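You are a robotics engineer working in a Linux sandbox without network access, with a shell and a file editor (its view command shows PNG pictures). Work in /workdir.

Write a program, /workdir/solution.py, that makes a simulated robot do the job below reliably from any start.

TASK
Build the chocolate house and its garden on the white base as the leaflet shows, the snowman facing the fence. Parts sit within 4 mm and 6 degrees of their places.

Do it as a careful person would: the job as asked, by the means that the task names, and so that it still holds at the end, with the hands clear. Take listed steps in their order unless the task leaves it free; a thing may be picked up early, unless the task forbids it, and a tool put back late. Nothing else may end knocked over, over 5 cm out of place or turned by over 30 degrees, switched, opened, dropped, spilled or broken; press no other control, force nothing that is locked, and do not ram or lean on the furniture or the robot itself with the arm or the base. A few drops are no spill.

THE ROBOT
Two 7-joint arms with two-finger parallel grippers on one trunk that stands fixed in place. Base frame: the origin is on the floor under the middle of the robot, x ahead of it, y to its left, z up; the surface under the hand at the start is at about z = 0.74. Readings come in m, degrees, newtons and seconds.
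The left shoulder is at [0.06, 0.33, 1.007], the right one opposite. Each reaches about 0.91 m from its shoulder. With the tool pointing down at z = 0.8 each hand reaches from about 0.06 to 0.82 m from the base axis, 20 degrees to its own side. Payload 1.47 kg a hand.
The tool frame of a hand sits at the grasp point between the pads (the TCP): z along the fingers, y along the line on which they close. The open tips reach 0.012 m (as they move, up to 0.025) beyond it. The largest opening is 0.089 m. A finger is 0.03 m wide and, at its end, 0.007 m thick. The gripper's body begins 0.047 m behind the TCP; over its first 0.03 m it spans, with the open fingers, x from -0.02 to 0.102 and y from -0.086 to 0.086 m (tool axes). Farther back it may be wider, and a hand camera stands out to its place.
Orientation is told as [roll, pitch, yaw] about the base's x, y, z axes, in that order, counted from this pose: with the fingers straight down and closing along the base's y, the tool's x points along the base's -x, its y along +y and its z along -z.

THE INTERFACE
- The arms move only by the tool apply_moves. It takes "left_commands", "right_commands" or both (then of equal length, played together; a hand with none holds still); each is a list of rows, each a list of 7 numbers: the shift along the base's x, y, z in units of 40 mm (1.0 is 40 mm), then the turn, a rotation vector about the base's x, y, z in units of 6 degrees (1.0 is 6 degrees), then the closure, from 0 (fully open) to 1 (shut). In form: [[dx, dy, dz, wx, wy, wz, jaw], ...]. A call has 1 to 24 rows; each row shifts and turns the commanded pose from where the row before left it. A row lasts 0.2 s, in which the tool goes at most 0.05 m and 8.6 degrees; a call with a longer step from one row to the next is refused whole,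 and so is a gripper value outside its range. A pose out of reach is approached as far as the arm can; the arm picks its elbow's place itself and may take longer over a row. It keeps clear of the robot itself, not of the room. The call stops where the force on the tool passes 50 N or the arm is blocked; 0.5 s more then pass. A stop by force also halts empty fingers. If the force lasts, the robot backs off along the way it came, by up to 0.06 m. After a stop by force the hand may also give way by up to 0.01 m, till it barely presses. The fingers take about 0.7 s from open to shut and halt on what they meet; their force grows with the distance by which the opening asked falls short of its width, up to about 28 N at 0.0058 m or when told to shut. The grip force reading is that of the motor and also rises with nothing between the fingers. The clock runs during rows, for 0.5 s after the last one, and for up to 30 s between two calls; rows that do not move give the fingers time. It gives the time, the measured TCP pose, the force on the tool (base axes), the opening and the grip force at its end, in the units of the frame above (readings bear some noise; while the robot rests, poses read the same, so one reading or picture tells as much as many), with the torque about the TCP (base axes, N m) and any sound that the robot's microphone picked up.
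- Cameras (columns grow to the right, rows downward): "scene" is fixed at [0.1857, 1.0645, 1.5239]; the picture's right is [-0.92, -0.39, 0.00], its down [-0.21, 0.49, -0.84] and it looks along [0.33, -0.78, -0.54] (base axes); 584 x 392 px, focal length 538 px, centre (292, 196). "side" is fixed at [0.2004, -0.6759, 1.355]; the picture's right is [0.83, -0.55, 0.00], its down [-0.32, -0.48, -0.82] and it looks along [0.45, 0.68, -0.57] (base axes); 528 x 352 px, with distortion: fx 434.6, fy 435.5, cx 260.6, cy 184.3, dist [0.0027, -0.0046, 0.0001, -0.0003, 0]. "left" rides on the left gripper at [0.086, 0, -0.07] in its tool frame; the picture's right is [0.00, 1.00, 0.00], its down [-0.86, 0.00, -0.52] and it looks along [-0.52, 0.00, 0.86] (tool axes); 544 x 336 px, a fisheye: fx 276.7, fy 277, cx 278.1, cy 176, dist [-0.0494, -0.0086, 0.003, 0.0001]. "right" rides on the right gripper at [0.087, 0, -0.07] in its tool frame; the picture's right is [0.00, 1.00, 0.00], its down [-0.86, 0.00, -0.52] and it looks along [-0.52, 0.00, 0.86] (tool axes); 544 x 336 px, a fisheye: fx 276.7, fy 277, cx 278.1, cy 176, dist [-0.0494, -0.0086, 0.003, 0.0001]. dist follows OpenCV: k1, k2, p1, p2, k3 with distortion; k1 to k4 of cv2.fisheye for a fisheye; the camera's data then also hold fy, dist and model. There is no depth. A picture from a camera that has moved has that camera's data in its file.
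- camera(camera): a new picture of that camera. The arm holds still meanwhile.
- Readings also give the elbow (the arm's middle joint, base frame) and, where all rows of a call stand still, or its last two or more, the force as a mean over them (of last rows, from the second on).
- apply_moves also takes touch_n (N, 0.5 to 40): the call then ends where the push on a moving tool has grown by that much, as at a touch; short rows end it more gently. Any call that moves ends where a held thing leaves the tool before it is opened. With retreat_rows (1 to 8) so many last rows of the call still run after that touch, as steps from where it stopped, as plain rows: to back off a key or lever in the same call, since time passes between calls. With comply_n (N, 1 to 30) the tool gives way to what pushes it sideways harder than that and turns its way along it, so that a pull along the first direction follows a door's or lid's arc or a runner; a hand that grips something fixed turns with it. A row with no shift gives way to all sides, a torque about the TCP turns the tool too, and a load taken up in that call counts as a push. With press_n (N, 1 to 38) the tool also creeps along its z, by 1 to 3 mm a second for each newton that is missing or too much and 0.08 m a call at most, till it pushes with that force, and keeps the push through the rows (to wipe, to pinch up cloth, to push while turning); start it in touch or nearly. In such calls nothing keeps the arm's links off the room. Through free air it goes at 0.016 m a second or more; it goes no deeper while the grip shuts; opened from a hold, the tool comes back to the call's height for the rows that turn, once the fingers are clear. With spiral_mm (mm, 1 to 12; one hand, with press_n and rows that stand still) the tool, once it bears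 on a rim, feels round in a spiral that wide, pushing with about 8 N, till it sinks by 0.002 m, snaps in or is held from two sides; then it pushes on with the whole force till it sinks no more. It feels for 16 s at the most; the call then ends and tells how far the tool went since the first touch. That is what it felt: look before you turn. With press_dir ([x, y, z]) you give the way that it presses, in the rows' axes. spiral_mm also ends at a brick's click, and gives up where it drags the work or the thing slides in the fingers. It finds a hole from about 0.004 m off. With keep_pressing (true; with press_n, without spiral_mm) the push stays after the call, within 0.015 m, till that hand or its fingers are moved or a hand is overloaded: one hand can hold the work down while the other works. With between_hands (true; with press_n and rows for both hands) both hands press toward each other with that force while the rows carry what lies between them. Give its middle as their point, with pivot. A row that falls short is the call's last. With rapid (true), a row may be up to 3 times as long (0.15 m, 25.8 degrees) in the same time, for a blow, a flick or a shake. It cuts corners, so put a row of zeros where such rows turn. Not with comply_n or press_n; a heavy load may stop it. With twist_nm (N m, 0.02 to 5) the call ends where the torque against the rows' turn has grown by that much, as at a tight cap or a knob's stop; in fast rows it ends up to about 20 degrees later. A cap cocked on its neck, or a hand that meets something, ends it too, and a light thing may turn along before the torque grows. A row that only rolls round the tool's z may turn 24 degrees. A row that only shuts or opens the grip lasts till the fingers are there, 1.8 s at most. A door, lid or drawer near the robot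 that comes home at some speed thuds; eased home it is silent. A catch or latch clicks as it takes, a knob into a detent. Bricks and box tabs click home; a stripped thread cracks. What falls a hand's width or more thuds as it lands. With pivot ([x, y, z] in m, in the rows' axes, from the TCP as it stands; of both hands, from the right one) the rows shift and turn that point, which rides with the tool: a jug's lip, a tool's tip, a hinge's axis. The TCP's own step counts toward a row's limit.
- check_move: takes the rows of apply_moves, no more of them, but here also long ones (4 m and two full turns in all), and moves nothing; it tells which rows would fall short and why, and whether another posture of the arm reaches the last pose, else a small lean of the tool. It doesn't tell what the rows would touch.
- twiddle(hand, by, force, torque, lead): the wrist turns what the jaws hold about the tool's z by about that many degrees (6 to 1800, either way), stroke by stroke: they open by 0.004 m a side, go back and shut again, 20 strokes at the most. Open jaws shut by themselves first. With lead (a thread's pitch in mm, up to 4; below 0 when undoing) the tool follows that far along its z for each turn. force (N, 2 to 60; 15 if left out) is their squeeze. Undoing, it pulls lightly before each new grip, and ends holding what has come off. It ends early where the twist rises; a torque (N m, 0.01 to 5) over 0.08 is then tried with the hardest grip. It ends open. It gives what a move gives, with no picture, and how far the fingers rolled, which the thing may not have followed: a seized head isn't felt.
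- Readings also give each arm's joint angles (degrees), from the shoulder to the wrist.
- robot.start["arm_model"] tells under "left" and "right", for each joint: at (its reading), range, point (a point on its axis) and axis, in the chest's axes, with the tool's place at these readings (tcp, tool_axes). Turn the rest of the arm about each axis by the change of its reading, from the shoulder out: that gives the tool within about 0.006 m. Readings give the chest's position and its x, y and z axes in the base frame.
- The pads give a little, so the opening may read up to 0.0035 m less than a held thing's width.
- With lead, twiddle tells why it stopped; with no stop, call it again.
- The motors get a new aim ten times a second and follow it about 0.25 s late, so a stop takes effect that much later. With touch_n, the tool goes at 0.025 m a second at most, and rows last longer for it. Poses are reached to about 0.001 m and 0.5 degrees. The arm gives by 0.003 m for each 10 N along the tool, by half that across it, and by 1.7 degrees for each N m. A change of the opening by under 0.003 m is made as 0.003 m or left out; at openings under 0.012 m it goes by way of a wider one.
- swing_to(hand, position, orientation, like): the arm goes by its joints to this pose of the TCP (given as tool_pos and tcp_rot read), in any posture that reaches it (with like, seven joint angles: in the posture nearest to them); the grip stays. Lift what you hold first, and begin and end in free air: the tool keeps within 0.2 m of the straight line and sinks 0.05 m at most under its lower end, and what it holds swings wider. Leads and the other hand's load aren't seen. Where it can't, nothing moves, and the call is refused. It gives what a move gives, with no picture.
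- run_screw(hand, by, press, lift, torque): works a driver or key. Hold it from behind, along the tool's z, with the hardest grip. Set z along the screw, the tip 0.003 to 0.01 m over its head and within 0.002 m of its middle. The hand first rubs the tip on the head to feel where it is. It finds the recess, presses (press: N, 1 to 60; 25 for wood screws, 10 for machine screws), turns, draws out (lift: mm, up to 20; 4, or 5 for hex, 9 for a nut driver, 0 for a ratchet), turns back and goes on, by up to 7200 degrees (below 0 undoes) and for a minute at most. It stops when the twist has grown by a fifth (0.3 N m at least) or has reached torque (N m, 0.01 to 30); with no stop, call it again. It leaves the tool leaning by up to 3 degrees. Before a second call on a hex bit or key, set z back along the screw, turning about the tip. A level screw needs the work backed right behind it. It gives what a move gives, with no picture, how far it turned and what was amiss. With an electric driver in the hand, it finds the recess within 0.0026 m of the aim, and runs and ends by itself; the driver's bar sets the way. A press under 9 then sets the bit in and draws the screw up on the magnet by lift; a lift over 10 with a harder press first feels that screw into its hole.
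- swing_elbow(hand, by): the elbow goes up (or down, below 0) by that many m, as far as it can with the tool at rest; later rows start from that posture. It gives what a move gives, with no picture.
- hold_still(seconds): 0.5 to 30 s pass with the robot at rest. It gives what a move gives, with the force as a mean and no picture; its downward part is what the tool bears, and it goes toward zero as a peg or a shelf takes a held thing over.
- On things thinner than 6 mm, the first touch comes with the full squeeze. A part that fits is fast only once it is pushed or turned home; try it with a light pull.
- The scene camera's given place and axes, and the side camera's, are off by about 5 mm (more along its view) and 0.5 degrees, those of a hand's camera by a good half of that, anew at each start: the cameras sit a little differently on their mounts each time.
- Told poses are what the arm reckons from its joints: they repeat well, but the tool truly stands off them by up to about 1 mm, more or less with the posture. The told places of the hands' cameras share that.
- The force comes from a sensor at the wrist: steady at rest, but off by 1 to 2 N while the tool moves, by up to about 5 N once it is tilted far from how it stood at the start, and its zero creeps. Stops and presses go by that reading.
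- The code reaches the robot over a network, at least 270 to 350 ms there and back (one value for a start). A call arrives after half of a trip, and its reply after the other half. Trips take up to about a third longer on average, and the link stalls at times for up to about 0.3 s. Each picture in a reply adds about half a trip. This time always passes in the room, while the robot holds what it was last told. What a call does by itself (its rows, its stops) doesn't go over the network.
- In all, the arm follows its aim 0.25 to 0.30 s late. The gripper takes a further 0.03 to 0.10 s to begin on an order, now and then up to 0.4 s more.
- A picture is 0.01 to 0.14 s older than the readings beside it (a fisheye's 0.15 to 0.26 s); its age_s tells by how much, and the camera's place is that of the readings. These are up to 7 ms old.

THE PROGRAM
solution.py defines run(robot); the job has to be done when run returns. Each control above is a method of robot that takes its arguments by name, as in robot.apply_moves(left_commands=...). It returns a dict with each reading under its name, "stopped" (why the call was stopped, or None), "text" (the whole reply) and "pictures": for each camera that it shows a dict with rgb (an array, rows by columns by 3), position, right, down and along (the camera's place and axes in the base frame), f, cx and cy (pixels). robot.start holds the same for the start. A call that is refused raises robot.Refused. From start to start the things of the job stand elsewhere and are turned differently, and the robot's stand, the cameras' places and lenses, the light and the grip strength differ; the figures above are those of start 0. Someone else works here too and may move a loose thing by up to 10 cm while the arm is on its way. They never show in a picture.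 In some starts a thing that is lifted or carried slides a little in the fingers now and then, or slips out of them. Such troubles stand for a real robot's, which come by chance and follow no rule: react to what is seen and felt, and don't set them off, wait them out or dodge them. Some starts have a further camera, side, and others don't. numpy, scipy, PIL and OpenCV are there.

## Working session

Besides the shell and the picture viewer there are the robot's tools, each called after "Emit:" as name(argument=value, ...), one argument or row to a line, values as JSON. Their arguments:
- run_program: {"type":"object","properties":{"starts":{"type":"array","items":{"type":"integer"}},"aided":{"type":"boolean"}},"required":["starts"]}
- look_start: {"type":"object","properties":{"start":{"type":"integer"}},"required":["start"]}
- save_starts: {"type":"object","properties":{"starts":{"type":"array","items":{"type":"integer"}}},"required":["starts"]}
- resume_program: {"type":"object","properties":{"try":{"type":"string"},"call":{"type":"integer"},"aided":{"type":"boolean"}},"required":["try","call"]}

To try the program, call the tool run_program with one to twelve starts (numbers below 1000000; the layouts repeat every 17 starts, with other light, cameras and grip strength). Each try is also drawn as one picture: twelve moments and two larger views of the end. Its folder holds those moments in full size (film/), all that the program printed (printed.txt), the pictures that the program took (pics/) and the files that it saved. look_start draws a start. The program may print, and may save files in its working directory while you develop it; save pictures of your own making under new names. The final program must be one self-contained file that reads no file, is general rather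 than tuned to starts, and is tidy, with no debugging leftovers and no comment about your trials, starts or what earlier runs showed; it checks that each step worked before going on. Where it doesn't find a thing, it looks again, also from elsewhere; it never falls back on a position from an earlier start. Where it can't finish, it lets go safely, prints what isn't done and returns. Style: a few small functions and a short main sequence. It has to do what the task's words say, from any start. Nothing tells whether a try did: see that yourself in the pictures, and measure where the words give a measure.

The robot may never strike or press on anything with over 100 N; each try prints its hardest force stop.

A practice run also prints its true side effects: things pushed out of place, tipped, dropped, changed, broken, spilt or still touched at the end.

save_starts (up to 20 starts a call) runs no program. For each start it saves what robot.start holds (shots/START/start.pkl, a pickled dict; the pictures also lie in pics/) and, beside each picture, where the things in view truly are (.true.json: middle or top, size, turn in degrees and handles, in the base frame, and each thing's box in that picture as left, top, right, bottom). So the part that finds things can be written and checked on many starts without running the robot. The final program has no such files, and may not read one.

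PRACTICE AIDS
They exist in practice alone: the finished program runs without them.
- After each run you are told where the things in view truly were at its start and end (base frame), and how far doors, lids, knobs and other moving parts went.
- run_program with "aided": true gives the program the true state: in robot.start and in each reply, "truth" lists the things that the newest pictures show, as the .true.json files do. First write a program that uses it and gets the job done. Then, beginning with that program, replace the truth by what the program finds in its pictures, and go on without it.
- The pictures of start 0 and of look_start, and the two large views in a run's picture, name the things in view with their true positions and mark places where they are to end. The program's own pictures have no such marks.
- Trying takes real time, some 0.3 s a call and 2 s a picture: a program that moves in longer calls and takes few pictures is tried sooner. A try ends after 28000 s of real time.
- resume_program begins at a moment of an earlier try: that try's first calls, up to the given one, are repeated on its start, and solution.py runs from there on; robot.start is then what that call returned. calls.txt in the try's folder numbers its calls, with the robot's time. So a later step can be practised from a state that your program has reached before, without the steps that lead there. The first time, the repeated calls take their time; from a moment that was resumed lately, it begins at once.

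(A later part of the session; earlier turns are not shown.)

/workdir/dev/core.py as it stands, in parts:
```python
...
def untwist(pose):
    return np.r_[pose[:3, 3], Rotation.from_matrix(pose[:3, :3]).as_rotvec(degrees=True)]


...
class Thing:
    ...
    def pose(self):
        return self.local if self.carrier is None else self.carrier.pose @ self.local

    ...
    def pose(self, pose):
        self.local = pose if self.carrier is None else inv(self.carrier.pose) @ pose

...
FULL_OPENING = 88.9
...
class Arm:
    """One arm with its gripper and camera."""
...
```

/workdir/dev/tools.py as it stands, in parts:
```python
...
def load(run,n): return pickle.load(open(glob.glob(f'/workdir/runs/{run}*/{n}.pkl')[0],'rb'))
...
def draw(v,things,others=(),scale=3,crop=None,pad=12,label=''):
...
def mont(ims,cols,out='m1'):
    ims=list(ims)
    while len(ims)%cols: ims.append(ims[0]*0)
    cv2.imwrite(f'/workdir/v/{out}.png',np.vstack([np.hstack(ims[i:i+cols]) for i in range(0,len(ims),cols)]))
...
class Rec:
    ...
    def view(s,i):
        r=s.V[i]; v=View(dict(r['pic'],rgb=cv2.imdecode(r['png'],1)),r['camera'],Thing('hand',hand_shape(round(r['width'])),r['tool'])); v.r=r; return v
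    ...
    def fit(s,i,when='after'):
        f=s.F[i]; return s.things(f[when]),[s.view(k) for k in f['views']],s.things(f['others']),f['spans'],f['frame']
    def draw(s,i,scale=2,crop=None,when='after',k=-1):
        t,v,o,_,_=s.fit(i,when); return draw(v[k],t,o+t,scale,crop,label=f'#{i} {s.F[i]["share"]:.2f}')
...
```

```bash
cd /workdir; ls runs | tail -30; for s in 41 43 48; do echo == $s; grep -n "DROP" runs/025_start$s/log.txt; done; t=$(grep "DROP roof" runs/025_start41/log.txt | head -1 | cut -d' ' -f1); dev/lg 025_start41 $t $((t+230))
```

```text
021_start8
021_start9
022_start25
022_start26
022_start27
022_start28
022_start29
022_start30
022_start31
022_start32
022_start33
022_start34
022_start35
022_start36
023_start30
024_start13
024_start29
024_start30
025_start37
025_start38
025_start39
025_start40
025_start41
025_start42
025_start43
025_start44
025_start45
025_start46
025_start47
025_start48
== 41
279:629 DROP roof swing [491.    89.23 985.9 ]
== 43
267:620 DROP roof swing [506.65 -96.3  977.21]
== 48
233:547 DROP roof swing [599.18 -11.8  980.95]
629 DROP roof swing [491. 89.23 985.9]
635 look round [492.05 88.9 986.]
656 find roof views [70, 71, 72]
656 look round [710.67 98.97 760.04]
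696 found roof [715.35 92.26 769.04 -88.55 -116.17 -31.19] FALLEN 21.4s truth None
696 plan roof left cost 12.58 hold 17 rest lying 4.5s
730 approach True truth None
736 grips False 10.1 mm 27.1 N
740 TROUBLE in pick the roof wasn't caught
740 plan roof left cost 12.68 hold 16 rest lying 3.9s
765 approach True truth None
772 grips False 10.1 mm 27.2 N
776 TROUBLE in pick the roof wasn't caught
776 plan roof left cost 13.57 hold 17 rest lying 5.5s
803 approach True truth None
810 grips False 10.1 mm 27.9 N
813 TROUBLE in pick the roof wasn't caught
813 plan roof left cost 13.65 hold 16 rest lying 5.8s
841 approach True truth None
848 grips False 10.1 mm 27.7 N
851 TROUBLE in pick the roof wasn't caught
851 plan roof left cost 14.58 hold 17 rest lying 4.1s
```

```bash
cd /workdir; dev/lg 025_start43 620 900; echo; dev/lg 025_start48 547 900; grep -h "grips" runs/025_start4[138]/log.txt | awk '{print $3,$4,$6}' | sort | uniq -c | sort -k3 -n | head -60
```

```text
620 DROP roof swing [506.65 -96.3 977.21]
626 look round [507.37 -96.52 977.27]
653 find roof views [68, 69, 70]
653 look round [481.55 -208.55 783.51]
822 look round [426.56 -34.33 771.02]
862 found roof [485.99 -207.26 768.07 26.38 0.38 -176.39] FALLEN 84.5s truth None
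862 plan roof left cost 0.71 hold 8 final 0.1s

547 DROP roof swing [599.18 -11.8 980.95]
549 call 243 apply_moves {} heard: thud
554 look round [598.96 -11.84 980.53]
584 find roof views [61, 62, 63]
584 look round [586.42 -132.38 771.65]
622 found roof [586.32 -134.31 769.33 -120.32 -126.93 -7.19] FALLEN 18.9s truth None
622 plan NONE
622 DRAG roof
622 way [-43.3 25. 0.] 0.5559792249999873
660 call 279 apply_moves {'touch_n': 4} row 19 (right hand): TOUCH
668 TROUBLE in drag the roof is not where it was
668 look round [542.92 -107.47 753.94]
697 find roof views [67, 68, 69]
697 found roof [543.91 -109.22 753.79 14.05 -14.65 86.81] FALLEN 7.3s truth None
697 plan roof right cost 0.65 hold 2 final 0.2s
727 approach True truth None
734 grips False 0.0 mm 22.3 N
738 TROUBLE in pick the roof wasn't caught
738 plan roof right cost 0.65 hold 7 final 0.1s
760 approach True truth None
767 grips False 0.0 mm 22.3 N
770 TROUBLE in pick the roof wasn't caught
770 plan roof right cost 0.72 hold 8 final 0.2s
791 approach True truth None
795 call 337 apply_moves {'touch_n': 7} row 7 (right hand): TOUCH
795 line short [-0.84 0.66 -1.23 -0.07 -0.11 -0.25] [0. -0.8 0.5] [0.1 -0.02 0.01]
801 grips False 0.0 mm 23.0 N
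805 TROUBLE in pick the roof wasn't caught
805 plan roof right cost 0.73 hold 0 final 0.3s
826 approach True truth None
834 grips False 0.0 mm 21.8 N
837 TROUBLE in pick the roof wasn't caught
837 plan roof right cost 0.89 hold 1 final 0.2s
858 approach True truth None
866 grips False 0.0 mm 21.9 N
869 TROUBLE in pick the roof wasn't caught
869 plan roof right cost 1.05 hold 9 final 0.2s
890 approach True truth None
898 grips False 0.0 mm 22.1 N
      1 False 0.0 15.3
      1 False 0.0 15.7
      1 False 0.0 16.0
      1 False 0.0 16.3
      1 False 0.0 16.4
      1 False 0.0 16.6
      1 False 0.0 17.2
      1 False 0.0 17.7
      1 False 0.0 17.9
      1 False 0.0 18.0
      1 False 0.0 20.5
      1 False 0.0 21.8
      1 False 0.0 21.9
      1 False 0.0 22.2
      1 False 0.0 22.4
      1 False 0.0 23.0
      1 False 0.0 23.1
      2 False 0.0 15.6
      2 False 0.0 16.1
      2 False 0.0 18.1
      2 False 0.0 18.2
      2 False 0.0 21.4
      2 False 0.0 22.1
      2 False 0.0 22.3
      2 False 0.0 22.9
      3 False 0.0 17.8
      3 False 0.0 22.5
      1 True 6.6 27.4
      1 True 6.6 27.5
      1 True 6.6 28.0
      1 True 6.6 28.1
      1 True 6.8 21.6
      1 True 6.8 21.7
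      1 True 6.8 21.9
      1 True 6.8 22.5
      1 True 6.9 27.3
      1 True 6.9 27.4
      1 True 6.9 27.8
      1 True 6.9 28.3
      1 False 10.1 27.1
      1 False 10.1 27.2
      1 False 10.1 27.3
      1 False 10.1 27.4
      1 False 10.1 27.6
      1 False 10.1 28.4
      1 False 10.1 28.5
      2 False 10.1 27.7
      2 False 10.1 27.8
      2 False 10.1 28.2
      3 False 10.1 27.9
      4 False 10.1 28.0
      1 False 11.5 27.7
      1 False 14.3 23.5
      1 True 23.4 28.1
      1 True 23.6 21.8
      1 True 23.6 21.9
      1 True 23.7 28.3
      1 True 27.6 21.7
      1 True 27.6 27.9
      1 True 27.6 28.2
```

```bash
cd /workdir; dev/lg 025_start43 862 1200 | head -40; cat > dev/t_a.py <<'E'
from tools import *
ims=[]
for run,t0,t1 in (('025_start41',690,740),('025_start43',862,905),('025_start48',697,740)):
    R=Rec(run); 
    idx=[i for i,f in enumerate(R.F) if f.get('views') and f['after'] and t0<=R.V[f['views'][0]]['t']<=t1 and len(f['views'])==2]
    print(run,idx)
    i=idx[-1]
    for k in (0,1): ims.append(R.draw(i,3,(560,420),k=k))
mont(ims,2)
E
dev/py dev/t_a.py
```

```text
862 found roof [485.99 -207.26 768.07 26.38 0.38 -176.39] FALLEN 84.5s truth None
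862 plan roof left cost 0.71 hold 8 final 0.1s
908 approach True truth None
915 grips False 0.0 mm 16.4 N
919 TROUBLE in pick the roof wasn't caught
919 plan roof left cost 0.67 hold 2 final 0.2s
943 approach True truth None
950 grips False 0.0 mm 16.3 N
953 TROUBLE in pick the roof wasn't caught
953 plan roof left cost 0.80 hold 7 final 0.2s
977 approach True truth None
981 line short [0.08 0.88 -2.13 -0.05 -0.03 0.12] [-0.3 0.2 3.] [0.03 -0.01 0.02]
984 grips False 0.0 mm 15.6 N
988 TROUBLE in pick the roof wasn't caught
988 plan roof left cost 0.88 hold 0 final 0.2s
1012 approach True truth None
1019 grips False 0.0 mm 15.3 N
1022 TROUBLE in pick the roof wasn't caught
1022 plan roof right cost 1.11 hold 2 final 0.2s
1051 approach True truth None
1058 grips False 0.0 mm 18.1 N
1062 TROUBLE in pick the roof wasn't caught
1062 plan roof right cost 1.50 hold 12 final 0.2s
1086 approach True truth None
1093 grips False 0.0 mm 18.0 N
1097 TROUBLE in pick the roof wasn't caught
1097 plan roof right cost 1.56 hold 4 final 0.2s
1117 approach True truth None
1124 grips False 0.0 mm 15.7 N
1128 TROUBLE in pick the roof wasn't caught
1128 plan roof right cost 1.75 hold 10 final 0.2s
1148 approach True truth None
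1155 grips False 0.0 mm 17.2 N
1159 TROUBLE in pick the roof wasn't caught
1159 plan roof left cost 1.81 hold 7 final 0.2s
1183 approach True truth None
1187 line short [-0.44 -0.2 -2.1 -0.08 0.1 -0.07] [-0.5 -0.5 2.8] [-0.01 0. 0.]
1191 grips False 0.0 mm 16.1 N
1194 TROUBLE in pick the roof wasn't caught
1194 plan roof left cost 1.81 hold 8 final 0.2s
025_start41 [238, 239]
025_start43 []Traceback (most recent call last):
  File "/workdir/dev/t_a.py", line 7, in <module>
    i=idx[-1]
      ~~~^^^^
IndexError: list index out of range
```

View /workdir/v/m1.png

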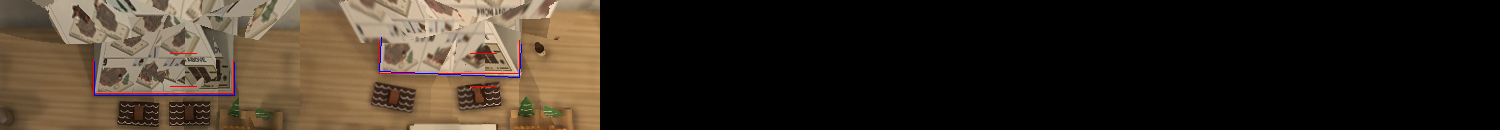

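```bash
cd /workdir; sed -i 's/862,905/862,915/' dev/t_a.py; dev/py dev/t_a.py
```

```text
025_start41 [238, 239]
025_start43 [351, 352]
025_start48 [235, 236]
```

View /workdir/v/m1.png

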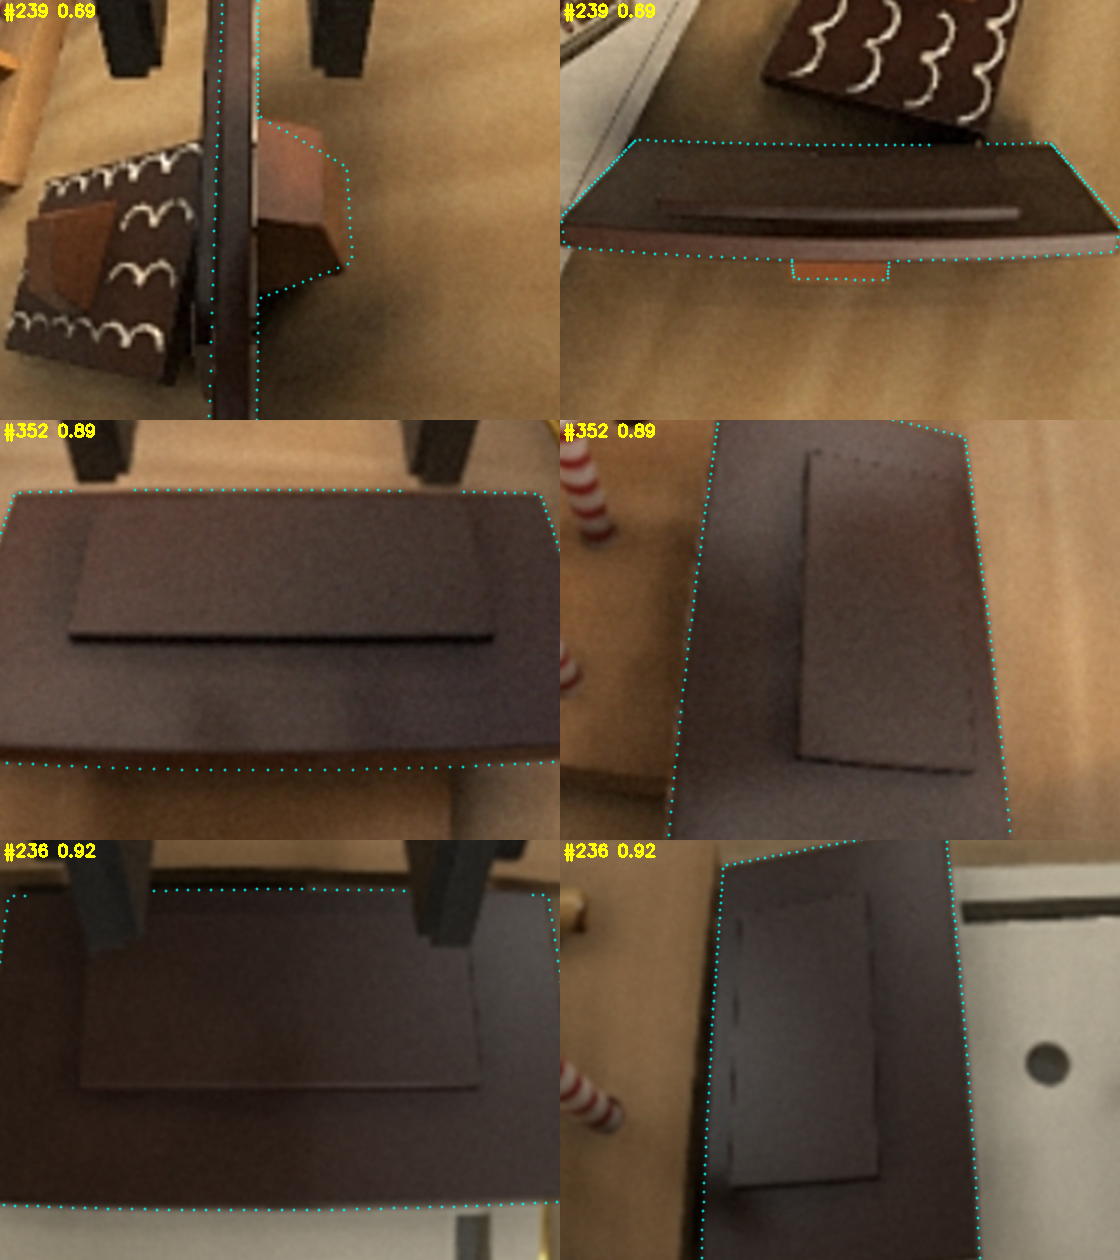

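```bash
cd /workdir; t=$(grep "BUILD snowman's head" runs/025_start47/log.txt | head -1 | cut -d' ' -f1); W=170 dev/lg 025_start47 $t $((t+1500)) | grep -v "truth-held None" | head -90
```

```text
1240 placed [-1.5 0.13 -0. 0. 0. 0.] truth None
1240 DONE snowman's body
1240 BUILD snowman's head after call 546
1240 plan snowman's head right cost 4.60 hold 138 rest table 3.3s
1255 approach False truth None
1255 plan snowman's head right cost 2.57 hold 148 final 0.3s
1278 approach True truth None
1284 grips True 15.6 mm 2.3 N
1290 call 570 apply_moves {} heard: thud
1293 TROUBLE in check_hold the snowman's head is not where it was
1293 look round [892.66 -177.7 876.2]
1320 find snowman's head views [136, 137, 138]
1320 look round [817.22 -305.2 752.61]
1356 found snowman's head [796.14 -308.71 752.61 64.56 76.18 76.18] FALLEN 9.8s truth None
1356 plan snowman's head right cost 13.76 hold 197 rest lying 5.1s
1394 approach True truth None
1400 grips True 24.0 mm 0.3 N
1404 plan snowman's head right cost 12.75 hold 197 rest lying held 5.3s
1416 DROP snowman's head swing [496.25 -18.43 980.37]
1417 call 620 apply_moves {} heard: thud
1423 look round [496.21 -18.46 980.17]
1446 find snowman's head views [146, 147, 148]
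1493 look round [292.2 70.21 752.61]
1531 found snowman's head [277.67 84.84 752.61 85.18 34.28 34.28] FALLEN 34.4s truth None
1531 plan snowman's head right cost 5.36 hold 182 rest table 7.4s
1580 approach True truth None
1586 grips True 24.0 mm 0.4 N
1590 plan snowman's head right cost 4.40 hold 182 rest table held 5.0s
1614 aimed [0.2 -0.4 31.72 0.01 0.49 0.45]
1619 lowered True [-0.03 0.68 0.19 0.09 0.59 0.41] [1.4 0.9 0.6]
1619 set [-0.03 0.68 0.19 0.09 0.59 0.41]
1623 placed [-0.47 1.42 0. 0. 0. 0.] truth None
1623 plan snowman's head right cost 0.01 hold 60 final 0.4s
1636 approach False truth None
1636 plan snowman's head right cost 0.01 hold 60 final 0.4s
1658 approach True truth None
1664 grips True 14.7 mm 1.0 N
1665 call 722 apply_moves {} row 1 (right hand): the held thing left the tool; 
1669 TROUBLE in line the snowman's head is not where it was
1669 look round [379.95 141.59 763.59]
1699 find snowman's head views [174, 175, 176]
1699 found snowman's head [379.46 140.32 740.09 -0. -0. -90.] upright 5.4s truth None
1699 plan snowman's head right cost 0.02 hold 55 final 0.2s
1720 approach False truth None
1720 plan snowman's head right cost 0.02 hold 55 final 0.4s
1731 approach False truth None
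1731 plan snowman's head right cost 0.02 hold 55 final 0.3s
1742 approach False truth None
1742 plan snowman's head right cost 0.02 hold 55 final 0.3s
1752 approach False truth None
1752 plan snowman's head right cost 0.02 hold 55 final 0.5s
1763 approach False truth None
1763 plan snowman's head right cost 0.02 hold 55 final 0.4s
1774 approach False truth None
1774 plan snowman's head right cost 0.02 hold 55 final 0.4s
1785 approach False truth None
1785 plan snowman's head right cost 0.02 hold 55 final 0.5s
1796 approach False truth None
1796 plan snowman's head right cost 0.02 hold 55 final 0.5s
1820 approach True truth None
1826 grips True 14.4 mm 0.1 N
1834 TROUBLE in check_hold the snowman's head is not where it was
1834 look round [379.67 140.74 876.32]
1863 find snowman's head views [189, 190, 191]
1863 found snowman's head [379.54 140.12 739.79 -0. -0. -90.18] upright 4.7s truth None
1863 plan snowman's head right cost 0.04 hold 65 final 0.2s
1893 approach True truth None
1899 grips True 14.4 mm 0.1 N
1908 TROUBLE in check_hold the snowman's head is not where it was
1908 look round [379.89 141.92 879.35]
1935 find snowman's head views [196, 197, 198]
1935 found snowman's head [379.64 140.17 740.11 0. 0. -89.25] upright 6.2s truth None
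1935 plan snowman's head right cost 0.10 hold 70 final 0.5s
1954 approach False truth None
1954 plan snowman's head right cost 0.10 hold 70 final 0.4s
1966 approach False truth None
1966 plan snowman's head right cost 0.10 hold 70 final 0.5s
1977 approach False truth None
1977 plan snowman's head right cost 0.10 hold 70 final 0.4s
1988 approach False truth None
1988 plan snowman's head right cost 0.10 hold 70 final 0.5s
2000 approach False truth None
2000 plan snowman's head right cost 0.10 hold 70 final 0.4s
2012 approach False truth None
2012 TROUBLE in build the snowman's head would not go into its place
```

```bash
cd /workdir; cat > dev/t_a.py <<'E'
from tools import *
R=Rec('025_start47'); ims=[]
last={}
for i,f in enumerate(R.F):
    if f.get('views') and f['after'] and 'head' in f['after'][0][0] and 1590<=R.V[f['views'][0]]['t']<=1910: last[f['views'][0]]=i
for v,i in list(last.items()):
    im=R.draw(i,3,(250,250),k=0); cv2.putText(im,'v%d t%d'%(v,R.V[v]['t']),(3,240),0,.5,(0,255,255),1); ims.append(im)
print(len(ims)); mont(ims[:30],6)
E
dev/py dev/t_a.py
```

```text
28
```

View /workdir/v/m1.png

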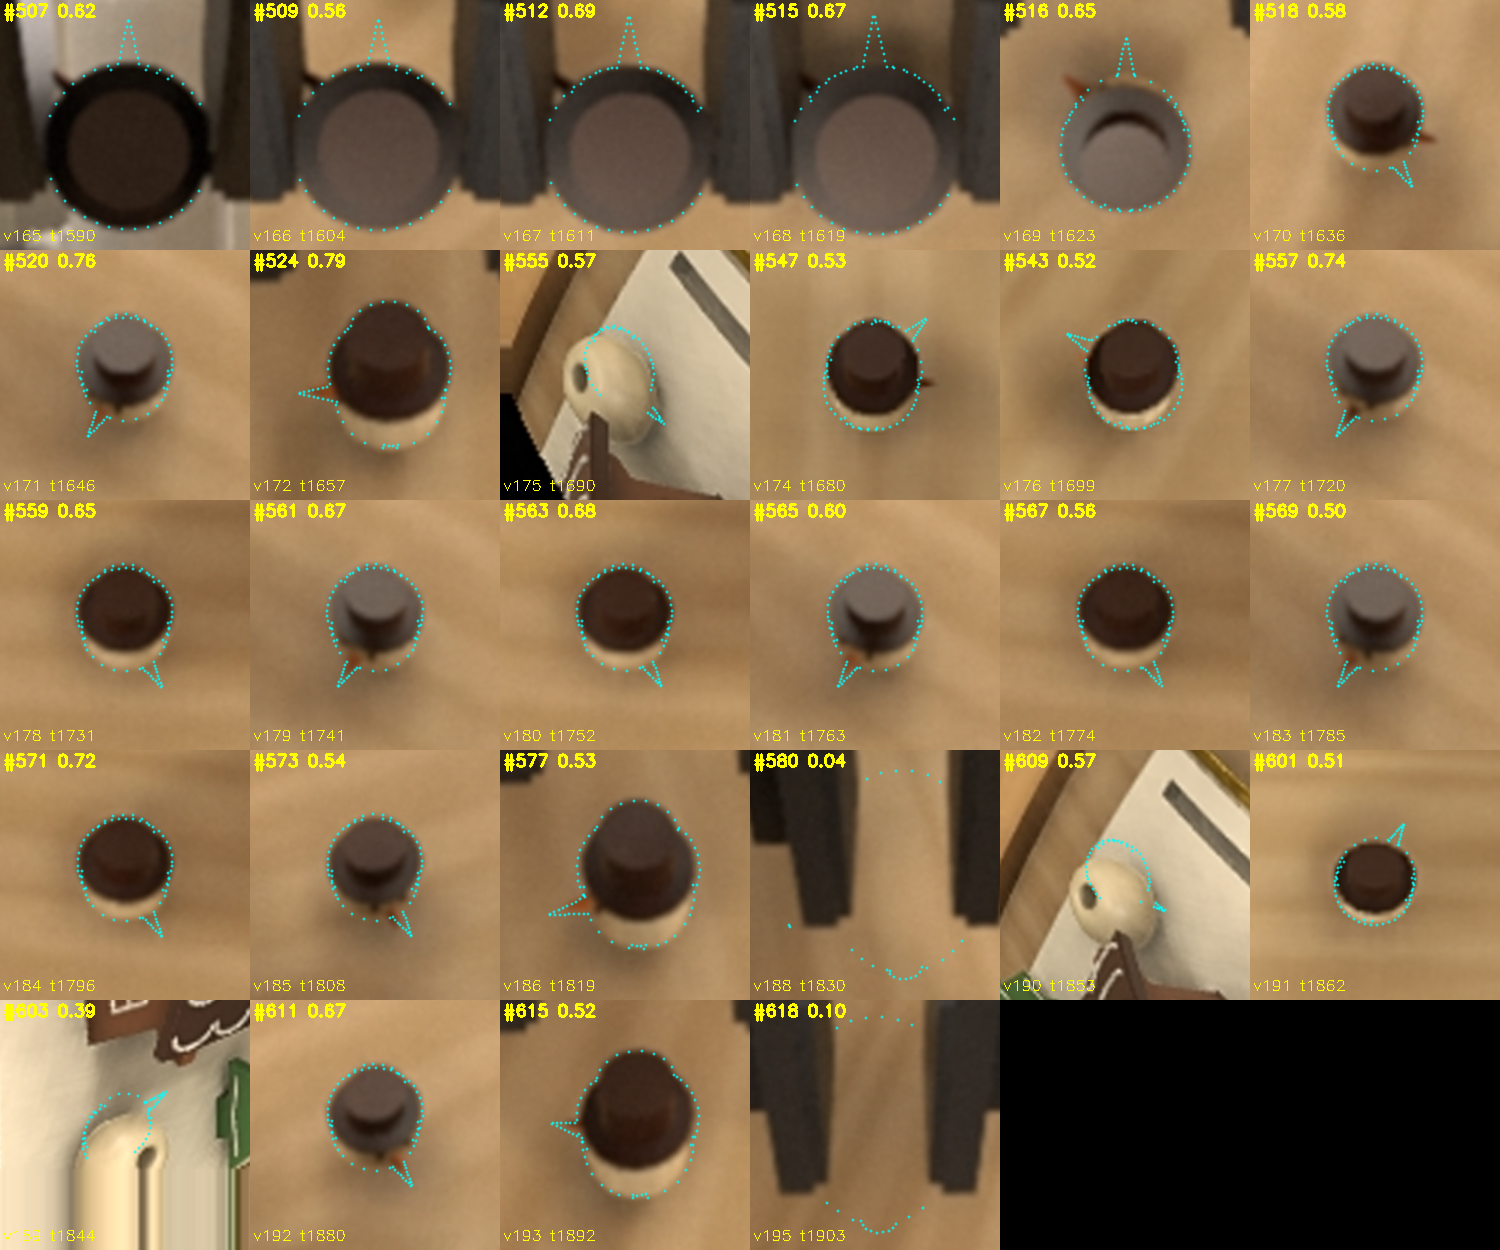

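```bash
cd /workdir; cat > dev/t_a.py <<'E'
from tools import *
R=Rec('025_start47'); ims=[]
for v,i in ((173,524),(187,577),(194,615)):
    t,_,o,_,_=R.fit(i); V=R.view(v)
    ims.append(draw(V,t,[],3,(420,420),label=str(v))); print(untwist(inv(t[0].pose)@V.hand.pose), V.r['width'],t[0].pose[:3,3])
# first pick
for i,f in enumerate(R.F):
    if f.get('views') and f['after'] and 'head' in f['after'][0][0] and 1270<=R.V[f['views'][0]]['t']<=1280: k=i
t,vs,o,_,_=R.fit(k); v=vs[0].r
n=R.F[k]['views'][0]
for j in (n,n+1): ims.append(draw(R.view(j),t,[],3,(420,420),label=str(j))); print(untwist(inv(t[0].pose)@R.view(j).hand.pose))
R2=Rec('025_start46')
for i,f in enumerate(R2.F):
    if f.get('views') and f['after'] and 'head' in f['after'][0][0] and len(f['views'])==2: k=i
t,vs,o,_,_=R2.fit(k); n=R2.F[k]['views'][0]; ims.append(draw(R2.view(n+1),t,[],3,(420,420),label='46')); print(untwist(inv(t[0].pose)@R2.view(n+1).hand.pose))
mont(ims,3)
E
dev/py dev/t_a.py; for f in runs/02[1-5]_*/log.txt; do awk '/plan snowman.s head/{h=$8; s=$4} /plan /{if($2=="plan" && $3!="snowman'"'"'s") h=""} /BUILD/{b=$4} /grips/{if(b=="head" && h!="") printf "%s:%s:%s:%s  ", substr(FILENAME,6,11),h,$4,$6}' $f; done
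```

```text
[  0.39   0.16  56.43   2.94 179.8    0.07] 14.7 [379.78 141.4  740.09]
[ -0.44  -0.56  56.25  24.42 178.22  -0.09] 14.4 [379.87 141.4  739.79]
[ -0.64   0.19  55.69 -21.97 178.53   0.09] 14.4 [379.73 141.41 739.75]
[  25.49   14.28   97.31   38.25 -141.69   11.55]
[   4.5     2.88   60.91   37.67 -142.01   11.33]
[  0.2    0.35  56.12 -23.62 178.43  -0.41]
021_start0/:hold:15.5:0.5  021_start11:hold:16.0:0.7  021_start4/:hold:16.0:1.0  021_start4/:hold:15.6:1.7  021_start5/:hold:15.2:1.4  021_start5/:hold:16.1:0.9  021_start6/:hold:15.5:2.0  021_start6/:hold:24.1:0.3  021_start6/:hold:24.1:0.0  021_start6/:hold:24.1:0.9  021_start6/:hold:15.5:0.8  021_start7/:hold:15.3:1.3  021_start8/:hold:15.7:0.2  021_start8/:hold:15.7:2.5  021_start8/:hold:24.1:1.2  021_start8/:hold:15.1:1.1  022_start25:hold:15.7:0.5  022_start26:hold:24.5:0.2  022_start26:hold:24.0:0.9  022_start26:hold:15.1:1.4  022_start27:hold:15.6:1.8  022_start28:hold:15.2:1.0  022_start29:hold:15.2:1.6  022_start31:hold:15.5:0.2  022_start32:hold:15.6:0.6  022_start33:hold:15.7:2.3  022_start34:hold:16.0:1.1  022_start35:hold:15.2:1.3  022_start36:hold:15.7:2.7  024_start13:hold:16.0:0.6  024_start29:hold:15.6:0.6  024_start30:hold:16.0:0.8  025_start37:hold:15.9:0.9  025_start38:hold:15.6:2.1  025_start39:hold:15.6:1.8  025_start39:hold:15.6:2.3  025_start39:hold:15.6:2.7  025_start40:hold:15.5:1.1  025_start42:hold:15.6:0.3  025_start44:hold:15.5:1.4  025_start45:hold:15.5:0.4  025_start46:hold:15.2:1.2  025_start47:hold:15.6:2.3  025_start47:hold:24.0:0.3  025_start47:hold:24.0:0.4  025_start47:hold:14.7:1.0  025_start47:hold:14.4:0.1  025_start47:hold:14.4:0.1  
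```

View /workdir/v/m1.png

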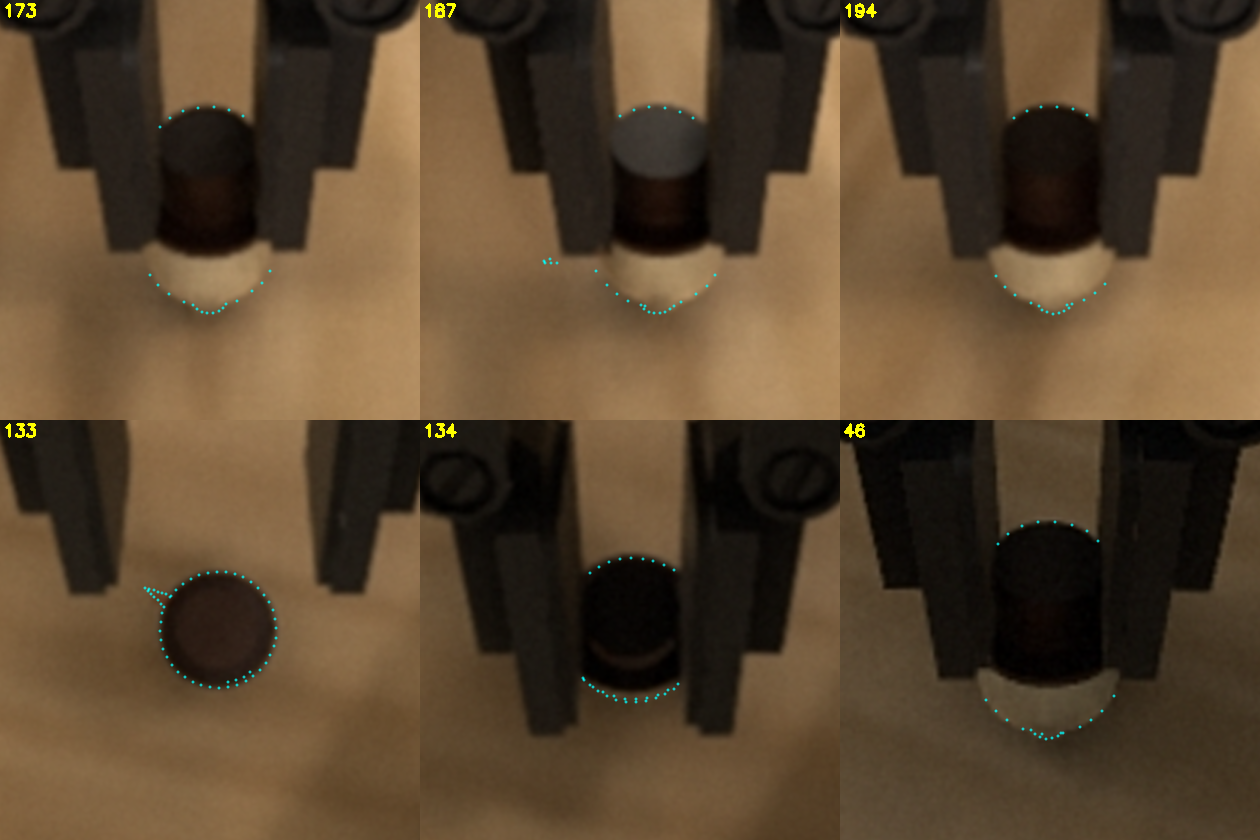

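```bash
cd /workdir; ls runs/025_start47; sed -n '712,728p' runs/025_start47/calls.txt | cut -c1-200; sed -n '560,574p' runs/025_start47/calls.txt | cut -c1-200; cat runs/025_start47/printed.txt | tail -12 | cut -c1-600; cat dev/build.sh; cat dev/x_head.py
```

```text
calls.txt
film
film.png
log.txt
pics
printed.txt
rec.pkl
solution.py
712 1647.0 s camera
713 1649.5 s apply_moves
714 1651.9 s swing_to
715 1653.8 s apply_moves
716 1657.5 s apply_moves
717 1657.8 s camera
718 1661.3 s apply_moves
719 1662.6 s apply_moves
720 1663.9 s hold_still
721 1664.2 s camera
722 1665.2 s apply_moves
723 1666.5 s apply_moves
724 1668.8 s apply_moves
725 1671.4 s apply_moves
726 1674.3 s swing_to
727 1676.9 s swing_to
728 1678.9 s apply_moves
560 1274.2 s apply_moves
561 1278.0 s apply_moves
562 1278.3 s camera
563 1281.7 s apply_moves
564 1283.0 s apply_moves
565 1284.3 s hold_still
566 1284.6 s camera
567 1286.7 s apply_moves
568 1288.6 s apply_moves
569 1288.9 s camera
570 1290.4 s apply_moves
571 1292.7 s apply_moves
572 1294.9 s apply_moves
573 1297.0 s swing_to
574 1298.9 s apply_moves
Stopped: the snowman's head would not go into its place.
Not in place: snowman's head, candy stick, candy stick, fence, fence
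o ableL1 ableL1 wallL1 wallL4 doorL1 roofR1 roofL1 aferL1 
  DROP-tree-lift o o _treeR1 treeR1 o treeR1 bodyL1 <1292 check_hold: snowman's head lost> o o 
  DROP-head-swing o o ^headR1 <1668 line: snowman's head lost> o <1834 check_hold: snowman's head lost> o <1907 check_hold: snowman's head lost> o <2012 build: snowman's head would not go into its place>
calls 879 pics 205 sim 2018 real 3949 cpu 303
#!/bin/bash
# usage: build.sh [extra files]
cd /workdir; cat src/*.py "$@" > solution.py; cat src/*.py > dev/core.py; python3 -m py_compile solution.py && wc -l solution.py


def experiment(R):
    sc=Scene(R); sc.explore(); dbg('leaflet',untwist(next(t for t in sc.things if t.shape is TENT).pose))
    try:
        for k in (BODIES,HEADS): build(sc,k)
        inspect(sc)
    except Trouble as e: print('FAIL',e)
    withdraw(sc)
_p=plan
def plan(*a):
    if _CLOCK[0]>900: raise Trouble('out of time')
    return _p(*a)
```

```bash
cd /workdir; cat > dev/x1.py <<'E'


def experiment(R):
    a=Arm(R,'right') if 'right' in R.start.get('pictures',{}) and 'arm_model' in R.start else None
    def go(op,step=np.zeros(6)):
        jaw=1-op/FULL_OPENING
        r=R.apply_moves(right_commands=[[*map(float,np.array(step)/(40,40,40,6,6,6)),jaw]]); return r
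    def test(label,asks):
        out=[]
        for ask in asks:
            go(22); go(ask); r=R.hold_still(seconds=1.0); out.append('%.1f:%.1f/%.1f'%(ask,r['right_gripper_width']*1e3,r['right_grip_force']))
        print(label,' '.join(out),r['right_tool_pos']); go(22)
    test('here',(16,15,14.4,14.0))
    go(22,[0,0,0,0,0,7.5]);go(22,[0,0,0,0,0,7.5]);go(22,[0,0,0,0,0,7.5]);go(22,[0,0,0,0,0,7.5]); test('yaw30',(16,15,14.4))
    for _ in range(8): go(22,[0,0,0,0,0,7.5])
    test('yaw90',(16,15,14.4))
    test('more',(13.5,13,12.5,12))
E
dev/build.sh dev/hook.py dev/x1.py
```

```text
1926 solution.py
```

Emit:
resume_program(
  try="025_start47",
  call=718,
)

```text
start 47: the program ran to its end; ended at 1742 s after 58 calls; force stops 0; side effects: house head broken; picture: runs/026_start47/film.png
truly, at the start (base frame, m): snow base middle [0.592, 0.094, 0.748], turned -90.0 degrees; gable wall middle [0.633, 0.355, 0.796], turned -79.0 degrees; gable wall middle [0.592, 0.347, 0.796], turned -79.0 degrees; side wall middle [0.551, 0.339, 0.776], turned -79.0 degrees; side wall middle [0.51, 0.331, 0.776], turned -79.0 degrees; door slab middle [0.469, 0.323, 0.774], turned -79.0 degrees; fir tree middle [0.706, -0.125, 0.79], turned -88.0 degrees; fir tree middle [0.709, -0.219, 0.79], turned -88.0 degrees; fence panel middle [0.662, -0.127, 0.766], turned -88.0 degrees; fence panel middle [0.665, -0.221, 0.766], turned -88.0 degrees; roof slab middle [0.768, 0.013, 0.755], turned -174.0 degrees; candy stick middle [0.609, -0.103, 0.776], turned -88.0 degrees; roof slab middle [0.766, 0.271, 0.755], turned 169.0 degrees; candy stick middle [0.611, -0.149, 0.776], turned -88.0 degrees; wafer roll middle [0.553, -0.177, 0.762], turned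 2.0 degrees; snowman body middle [0.432, -0.001, 0.759], turned 173.0 degrees
truly, at the end (base frame, m): snow base middle [0.59, 0.095, 0.748], turned -91.0 degrees; gable wall middle [0.659, 0.094, 0.796], turned 89.0 degrees; gable wall middle [0.566, 0.096, 0.796], turned -90.0 degrees; side wall middle [0.613, 0.142, 0.776], turned 179.0 degrees; side wall middle [0.612, 0.049, 0.776], turned 179.0 degrees; door slab middle [0.556, 0.096, 0.774], turned 90.0 degrees; fir tree middle [0.636, 0.196, 0.79], turned -91.0 degrees; fir tree middle [0.634, -0.006, 0.79], turned -90.0 degrees; fence panel middle [0.662, -0.127, 0.766], turned -88.0 degrees; fence panel middle [0.665, -0.221, 0.766], turned -88.0 degrees; roof slab middle [0.612, 0.059, 0.835], turned -91.0 degrees; candy stick middle [0.609, -0.103, 0.776], turned -88.0 degrees; roof slab middle [0.614, 0.131, 0.835], turned 89.0 degrees; candy stick middle [0.611, -0.149, 0.776], turned -88.0 degrees; wafer roll middle [0.612, 0.095, 0.854], turned 89.0 degrees; snowman body middle [0.565, -0.001, 0.766], turned 66.0 degrees
here 16.0:15.9/0.0 15.0:15.6/1.3 14.4:15.3/1.6 14.0:15.3/2.3 [0.379, 0.1405, 0.7963]
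yaw30 16.0:15.6/0.1 15.0:15.3/1.1 14.4:15.3/1.8 [0.379, 0.1406, 0.7966]
yaw90 16.0:15.9/0.0 15.0:15.6/1.6 14.4:14.7/1.0 [0.3793, 0.1404, 0.7966]
more 13.5:14.4/2.3 13.0:14.1/2.9 12.5:14.1/2.8 12.0:13.5/4.9 [0.3793, 0.1404, 0.7966]

calls 58 pics 0 sim 1742 real 2242 cpu 3
```

```bash
cd /workdir; cat > dev/x1.py <<'E'


def experiment(R):
    def go(op,step=np.zeros(6),n=1):
        jaw=1-op/FULL_OPENING
        r=R.apply_moves(right_commands=[[*map(float,np.array(step)/(40,40,40,6,6,6)),jaw]]*n); return r
    def rd():
        rs=[R.hold_still(seconds=.5) for _ in range(3)]; return ' '.join('%.1f/%.1f'%(r['right_gripper_width']*1e3,r['right_grip_force']) for r in rs)
    for ops in ((29,14.7),(29,14.7),(29,14.4),(29,15),(29,19,14.7),(29,19,15),(29,19,14.4),(29,14.4),(29,14.4)):
        for op in ops: r=go(op)
        print(ops,rd(),[l for l in r['text'].split('\n') if 'grip' in l and 'right' in l and 'force' not in l and 'width' not in l],end=' | ')
        r=go(op,[0,0,2,0,0,0]); print(r['stopped'],rd()); go(op,[0,0,-2,0,0,0])
E
dev/build.sh dev/hook.py dev/x1.py
```

```text
1921 solution.py
```

Emit:
resume_program(
  try="025_start47",
  call=718,
)

```text
start 47: the program ran to its end; ended at 1782 s after 93 calls; force stops 0; side effects: house head is still touched; picture: runs/027_start47/film.png
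truly, at the start (base frame, m): snow base middle [0.592, 0.094, 0.748], turned -90.0 degrees; gable wall middle [0.633, 0.355, 0.796], turned -79.0 degrees; gable wall middle [0.592, 0.347, 0.796], turned -79.0 degrees; side wall middle [0.551, 0.339, 0.776], turned -79.0 degrees; side wall middle [0.51, 0.331, 0.776], turned -79.0 degrees; door slab middle [0.469, 0.323, 0.774], turned -79.0 degrees; fir tree middle [0.706, -0.125, 0.79], turned -88.0 degrees; fir tree middle [0.709, -0.219, 0.79], turned -88.0 degrees; fence panel middle [0.662, -0.127, 0.766], turned -88.0 degrees; fence panel middle [0.665, -0.221, 0.766], turned -88.0 degrees; roof slab middle [0.768, 0.013, 0.755], turned -174.0 degrees; candy stick middle [0.609, -0.103, 0.776], turned -88.0 degrees; roof slab middle [0.766, 0.271, 0.755], turned 169.0 degrees; candy stick middle [0.611, -0.149, 0.776], turned -88.0 degrees; wafer roll middle [0.553, -0.177, 0.762], turned 2.0 degrees; snowman body middle [0.432, -0.001, 0.759], turned 173.0 degrees
truly, at the end (base frame, m): snow base middle [0.59, 0.095, 0.748], turned -91.0 degrees; gable wall middle [0.659, 0.094, 0.796], turned 89.0 degrees; gable wall middle [0.566, 0.096, 0.796], turned -90.0 degrees; side wall middle [0.613, 0.142, 0.776], turned 179.0 degrees; door slab middle [0.556, 0.096, 0.774], turned 90.0 degrees; fir tree middle [0.636, 0.196, 0.79], turned -91.0 degrees; fir tree middle [0.634, -0.006, 0.79], turned -90.0 degrees; fence panel middle [0.662, -0.127, 0.766], turned -88.0 degrees; fence panel middle [0.665, -0.221, 0.766], turned -88.0 degrees; roof slab middle [0.612, 0.059, 0.835], turned -91.0 degrees; candy stick middle [0.609, -0.103, 0.776], turned -88.0 degrees; roof slab middle [0.614, 0.131, 0.835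], turned 89.0 degrees; candy stick middle [0.611, -0.149, 0.776], turned -88.0 degrees; wafer roll middle [0.612, 0.095, 0.854], turned 89.0 degrees; snowman body middle [0.565, -0.001, 0.766], turned 66.0 degrees; snowman head middle [0.379, 0.141, 0.76], turned 90.0 degrees
(29, 14.7) 14.7/0.9 14.7/0.8 14.7/1.3 [] | stopped in row 1 (right hand): the held thing left the tool; the commanded pose is now the measured one 14.7/0.9 14.7/0.8 14.7/0.5
(29, 14.7) 14.7/0.5 14.7/0.6 14.7/0.6 [] | None 14.7/0.1 14.7/0.2 14.7/0.0
(29, 14.4) 14.7/0.1 14.7/0.2 14.7/0.1 [] | None 14.7/0.3 14.7/0.2 14.7/0.1
(29, 15) 14.7/0.3 14.7/0.4 14.7/0.0 [] | None 14.7/0.2 14.7/0.7 14.7/0.2
(29, 19, 14.7) 14.7/0.2 14.7/0.3 14.7/0.2 [] | None 14.7/0.1 14.7/0.2 14.7/0.0
(29, 19, 15) 14.7/0.2 14.7/0.2 14.7/0.4 [] | None 14.7/0.0 14.7/0.1 14.7/0.2
(29, 19, 14.4) 14.7/1.1 14.7/1.2 14.7/0.5 [] | None 14.7/0.5 14.7/0.9 14.7/0.7
(29, 14.4) 14.7/0.3 14.7/0.6 14.7/0.4 [] | None 14.7/0.9 14.7/0.5 14.7/0.3
(29, 14.4) 14.7/0.5 14.7/0.2 14.7/0.2 [] | None 14.7/0.0 14.7/0.0 14.7/0.3

calls 93 pics 0 sim 1782 real 170 cpu 2
```

```bash
cd /workdir; cat > dev/x1.py <<'E'


def experiment(R):
    def go(op,step=np.zeros(6),n=1):
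        jaw=1-op/FULL_OPENING
        r=R.apply_moves(right_commands=[[*map(float,np.array(step)/(40,40,40,6,6,6)),jaw]]*n); return r
    def rd():
        rs=[R.hold_still(seconds=.5) for _ in range(4)]; return '%.1f/%.1f'%(np.mean([r['right_gripper_width']*1e3 for r in rs]),np.mean([r['right_grip_force'] for r in rs]))
    def pic(n):
        cv2.imwrite(n+'.png',R.camera(camera='right')['pictures']['right']['rgb'][:,:,::-1])
    pic('a0')
    def seq(*opss):
        for ops in opss:
            for op in ops: r=go(op)
            print(ops,rd(),end=' | ')
        print()
    seq((14.7,)); pic('a1'); go(29); pic('a2')
    seq((22,16),(22,15),(22,14.4),(22,14),(22,13.5)); go(29); pic('a3')
    go(29,[0,0,0,0,0,7.5],12); go(29); pic('a4')
    seq((22,16),(22,15),(22,14.4),(29,14.4)); go(29)
E
dev/build.sh dev/hook.py dev/x1.py
```

```text
1929 solution.py
```

Emit:
resume_program(
  try="025_start47",
  call=718,
)

```text
start 47: the program ran to its end; ended at 1750 s after 69 calls; force stops 0; side effects: none; picture: runs/028_start47/film.png
truly, at the start (base frame, m): snow base middle [0.592, 0.094, 0.748], turned -90.0 degrees; gable wall middle [0.633, 0.355, 0.796], turned -79.0 degrees; gable wall middle [0.592, 0.347, 0.796], turned -79.0 degrees; side wall middle [0.551, 0.339, 0.776], turned -79.0 degrees; side wall middle [0.51, 0.331, 0.776], turned -79.0 degrees; door slab middle [0.469, 0.323, 0.774], turned -79.0 degrees; fir tree middle [0.706, -0.125, 0.79], turned -88.0 degrees; fir tree middle [0.709, -0.219, 0.79], turned -88.0 degrees; fence panel middle [0.662, -0.127, 0.766], turned -88.0 degrees; fence panel middle [0.665, -0.221, 0.766], turned -88.0 degrees; roof slab middle [0.768, 0.013, 0.755], turned -174.0 degrees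; candy stick middle [0.609, -0.103, 0.776], turned -88.0 degrees; roof slab middle [0.766, 0.271, 0.755], turned 169.0 degrees; candy stick middle [0.611, -0.149, 0.776], turned -88.0 degrees; wafer roll middle [0.553, -0.177, 0.762], turned 2.0 degrees; snowman body middle [0.432, -0.001, 0.759], turned 173.0 degrees
truly, at the end (base frame, m): snow base middle [0.59, 0.095, 0.748], turned -91.0 degrees; gable wall middle [0.659, 0.094, 0.796], turned 89.0 degrees; gable wall middle [0.566, 0.096, 0.796], turned -90.0 degrees; side wall middle [0.613, 0.142, 0.776], turned 179.0 degrees; door slab middle [0.556, 0.096, 0.774], turned 90.0 degrees; fir tree middle [0.636, 0.196, 0.79], turned -91.0 degrees; fir tree middle [0.634, -0.006, 0.79], turned -90.0 degrees; fence panel middle [0.662, -0.127, 0.766], turned -88.0 degrees; fence panel middle [0.665, -0.221, 0.766], turned -88.0 degrees; roof slab middle [0.612, 0.059, 0.835], turned -91.0 degrees; candy stick middle [0.609, -0.103, 0.776], turned -88.0 degrees; roof slab middle [0.614, 0.131, 0.835], turned 89.0 degrees; candy stick middle [0.611, -0.149, 0.776], turned -88.0 degrees; wafer roll middle [0.612, 0.095, 0.854], turned 89.0 degrees; snowman body middle [0.565, -0.001, 0.766], turned 66.0 degrees; snowman head middle [0.38, 0.141, 0.76], turned 90.0 degrees
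(14.7,) 14.7/0.9 | 
(22, 16) 15.6/0.0 | (22, 15) 14.7/0.3 | (22, 14.4) 14.7/0.2 | (22, 14) 14.4/1.9 | (22, 13.5) 14.4/2.4 | 
(22, 16) 16.5/0.0 | (22, 15) 15.9/0.8 | (22, 14.4) 14.7/1.1 | (29, 14.4) 14.7/0.5 | 

calls 69 pics 5 sim 1750 real 152 cpu 2
```

```bash
cd /workdir; ls runs/028_start47; cat > dev/t_a.py <<'E'
from tools import *
ims=[cv2.resize(cv2.imread(f'/workdir/runs/028_start47/a{i}.png')[::-1,::-1][90:200,220:320],None,fx=3,fy=3,interpolation=cv2.INTER_CUBIC) for i in range(5)]
mont(ims,5)
E
dev/py dev/t_a.py
```

```text
a0.png
a1.png
a2.png
a3.png
a4.png
calls.txt
film
film.png
log.txt
pics
printed.txt
rec.pkl
solution.py
```

View /workdir/v/m1.png

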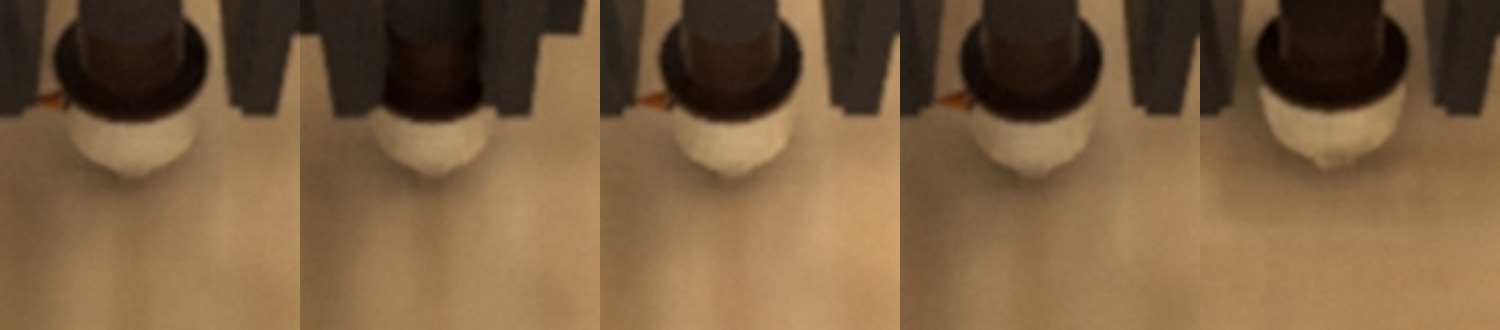

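```bash
cd /workdir; for k in body wafer; do echo $k; for f in runs/02[1-5]_*/log.txt; do awk -v k=$k '/BUILD/{b=($3 ~ /snowman/)?$4:$3} /grips/{if(b==k) printf "%s/%s ", $4,$6}' $f; done; echo; done
cat > dev/t_nose.py <<'E'
from tools import *
import os
data=[]
for d in sorted(glob.glob('/workdir/runs/02[1-5]_*')):
    if not os.path.exists(d+'/rec.pkl'): continue
    R=Rec(os.path.basename(d)+'/')if 0 else Rec.__new__(Rec)
    R.dir=d; D=pickle.load(open(d+'/rec.pkl','rb')); R.V,R.F=D['views'],D['fits']
    fits=[(i,f) for i,f in enumerate(R.F) if f.get('views') and f['after'] and 'head' in f['after'][0][0] and f['after'][0][2] is not None and f['after'][0][2][2,2]>.9999 and f['after'][0][2][2,3]<752 and f['share']>.42]
    two=[(i,f) for i,f in fits if len(f['views'])==2]
    for i,f in two:
        P=f['after'][0][2]; seen=set()
        for j,g in fits:
            Q=g['after'][0][2]
            if j<=i and j>i-40 and norm(Q[:3,3]-P[:3,3])<2.5:
                for v in g['views']:
                    if v not in seen and norm(R.V[v]['camera'][:3,3]-P[:3,3])<260: seen.add(v); data.append(dict(run=os.path.basename(d),v=v,r=R.V[v],P=P,others=f['others'],two=v in f['views']))
pickle.dump(data,open('/tmp/nose.pkl','wb')); print(len(data))
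E
dev/py dev/t_nose.py
```

```text
body
33.8/1.7 33.5/1.3 33.5/1.8 33.8/1.4 33.6/1.6 34.1/2.7 33.6/1.6 33.6/1.0 33.1/1.4 34.0/1.9 34.0/1.8 34.0/1.5 33.9/2.2 33.9/1.8 33.3/0.7 33.2/0.8 33.6/1.6 34.0/1.7 34.0/1.4 33.4/1.3 34.4/1.9 32.9/2.6 32.9/2.1 33.2/0.6 33.5/2.3 33.7/1.4 33.9/2.3 34.0/1.9 33.6/1.4 33.9/1.2 33.9/1.6 33.9/2.4 33.1/0.7 33.8/1.6 33.6/0.5 33.4/0.4 33.4/0.5 33.8/3.3 33.6/0.4 33.6/1.2 33.5/0.4 34.0/1.7 33.7/1.1 33.3/2.1 33.3/0.6 33.8/2.2 34.6/3.7 33.1/0.4 33.5/0.4 34.0/2.0 33.9/1.5 
wafer
12.3/0.4 12.4/1.0 12.4/0.6 12.4/0.8 12.4/0.8 12.5/1.3 12.4/0.7 12.4/0.7 12.3/0.5 12.4/0.8 12.5/0.6 12.3/0.8 12.5/0.7 12.5/0.8 12.3/0.9 12.5/0.9 12.3/0.8 12.5/0.7 12.2/1.1 12.4/1.3 12.3/0.8 
216
```

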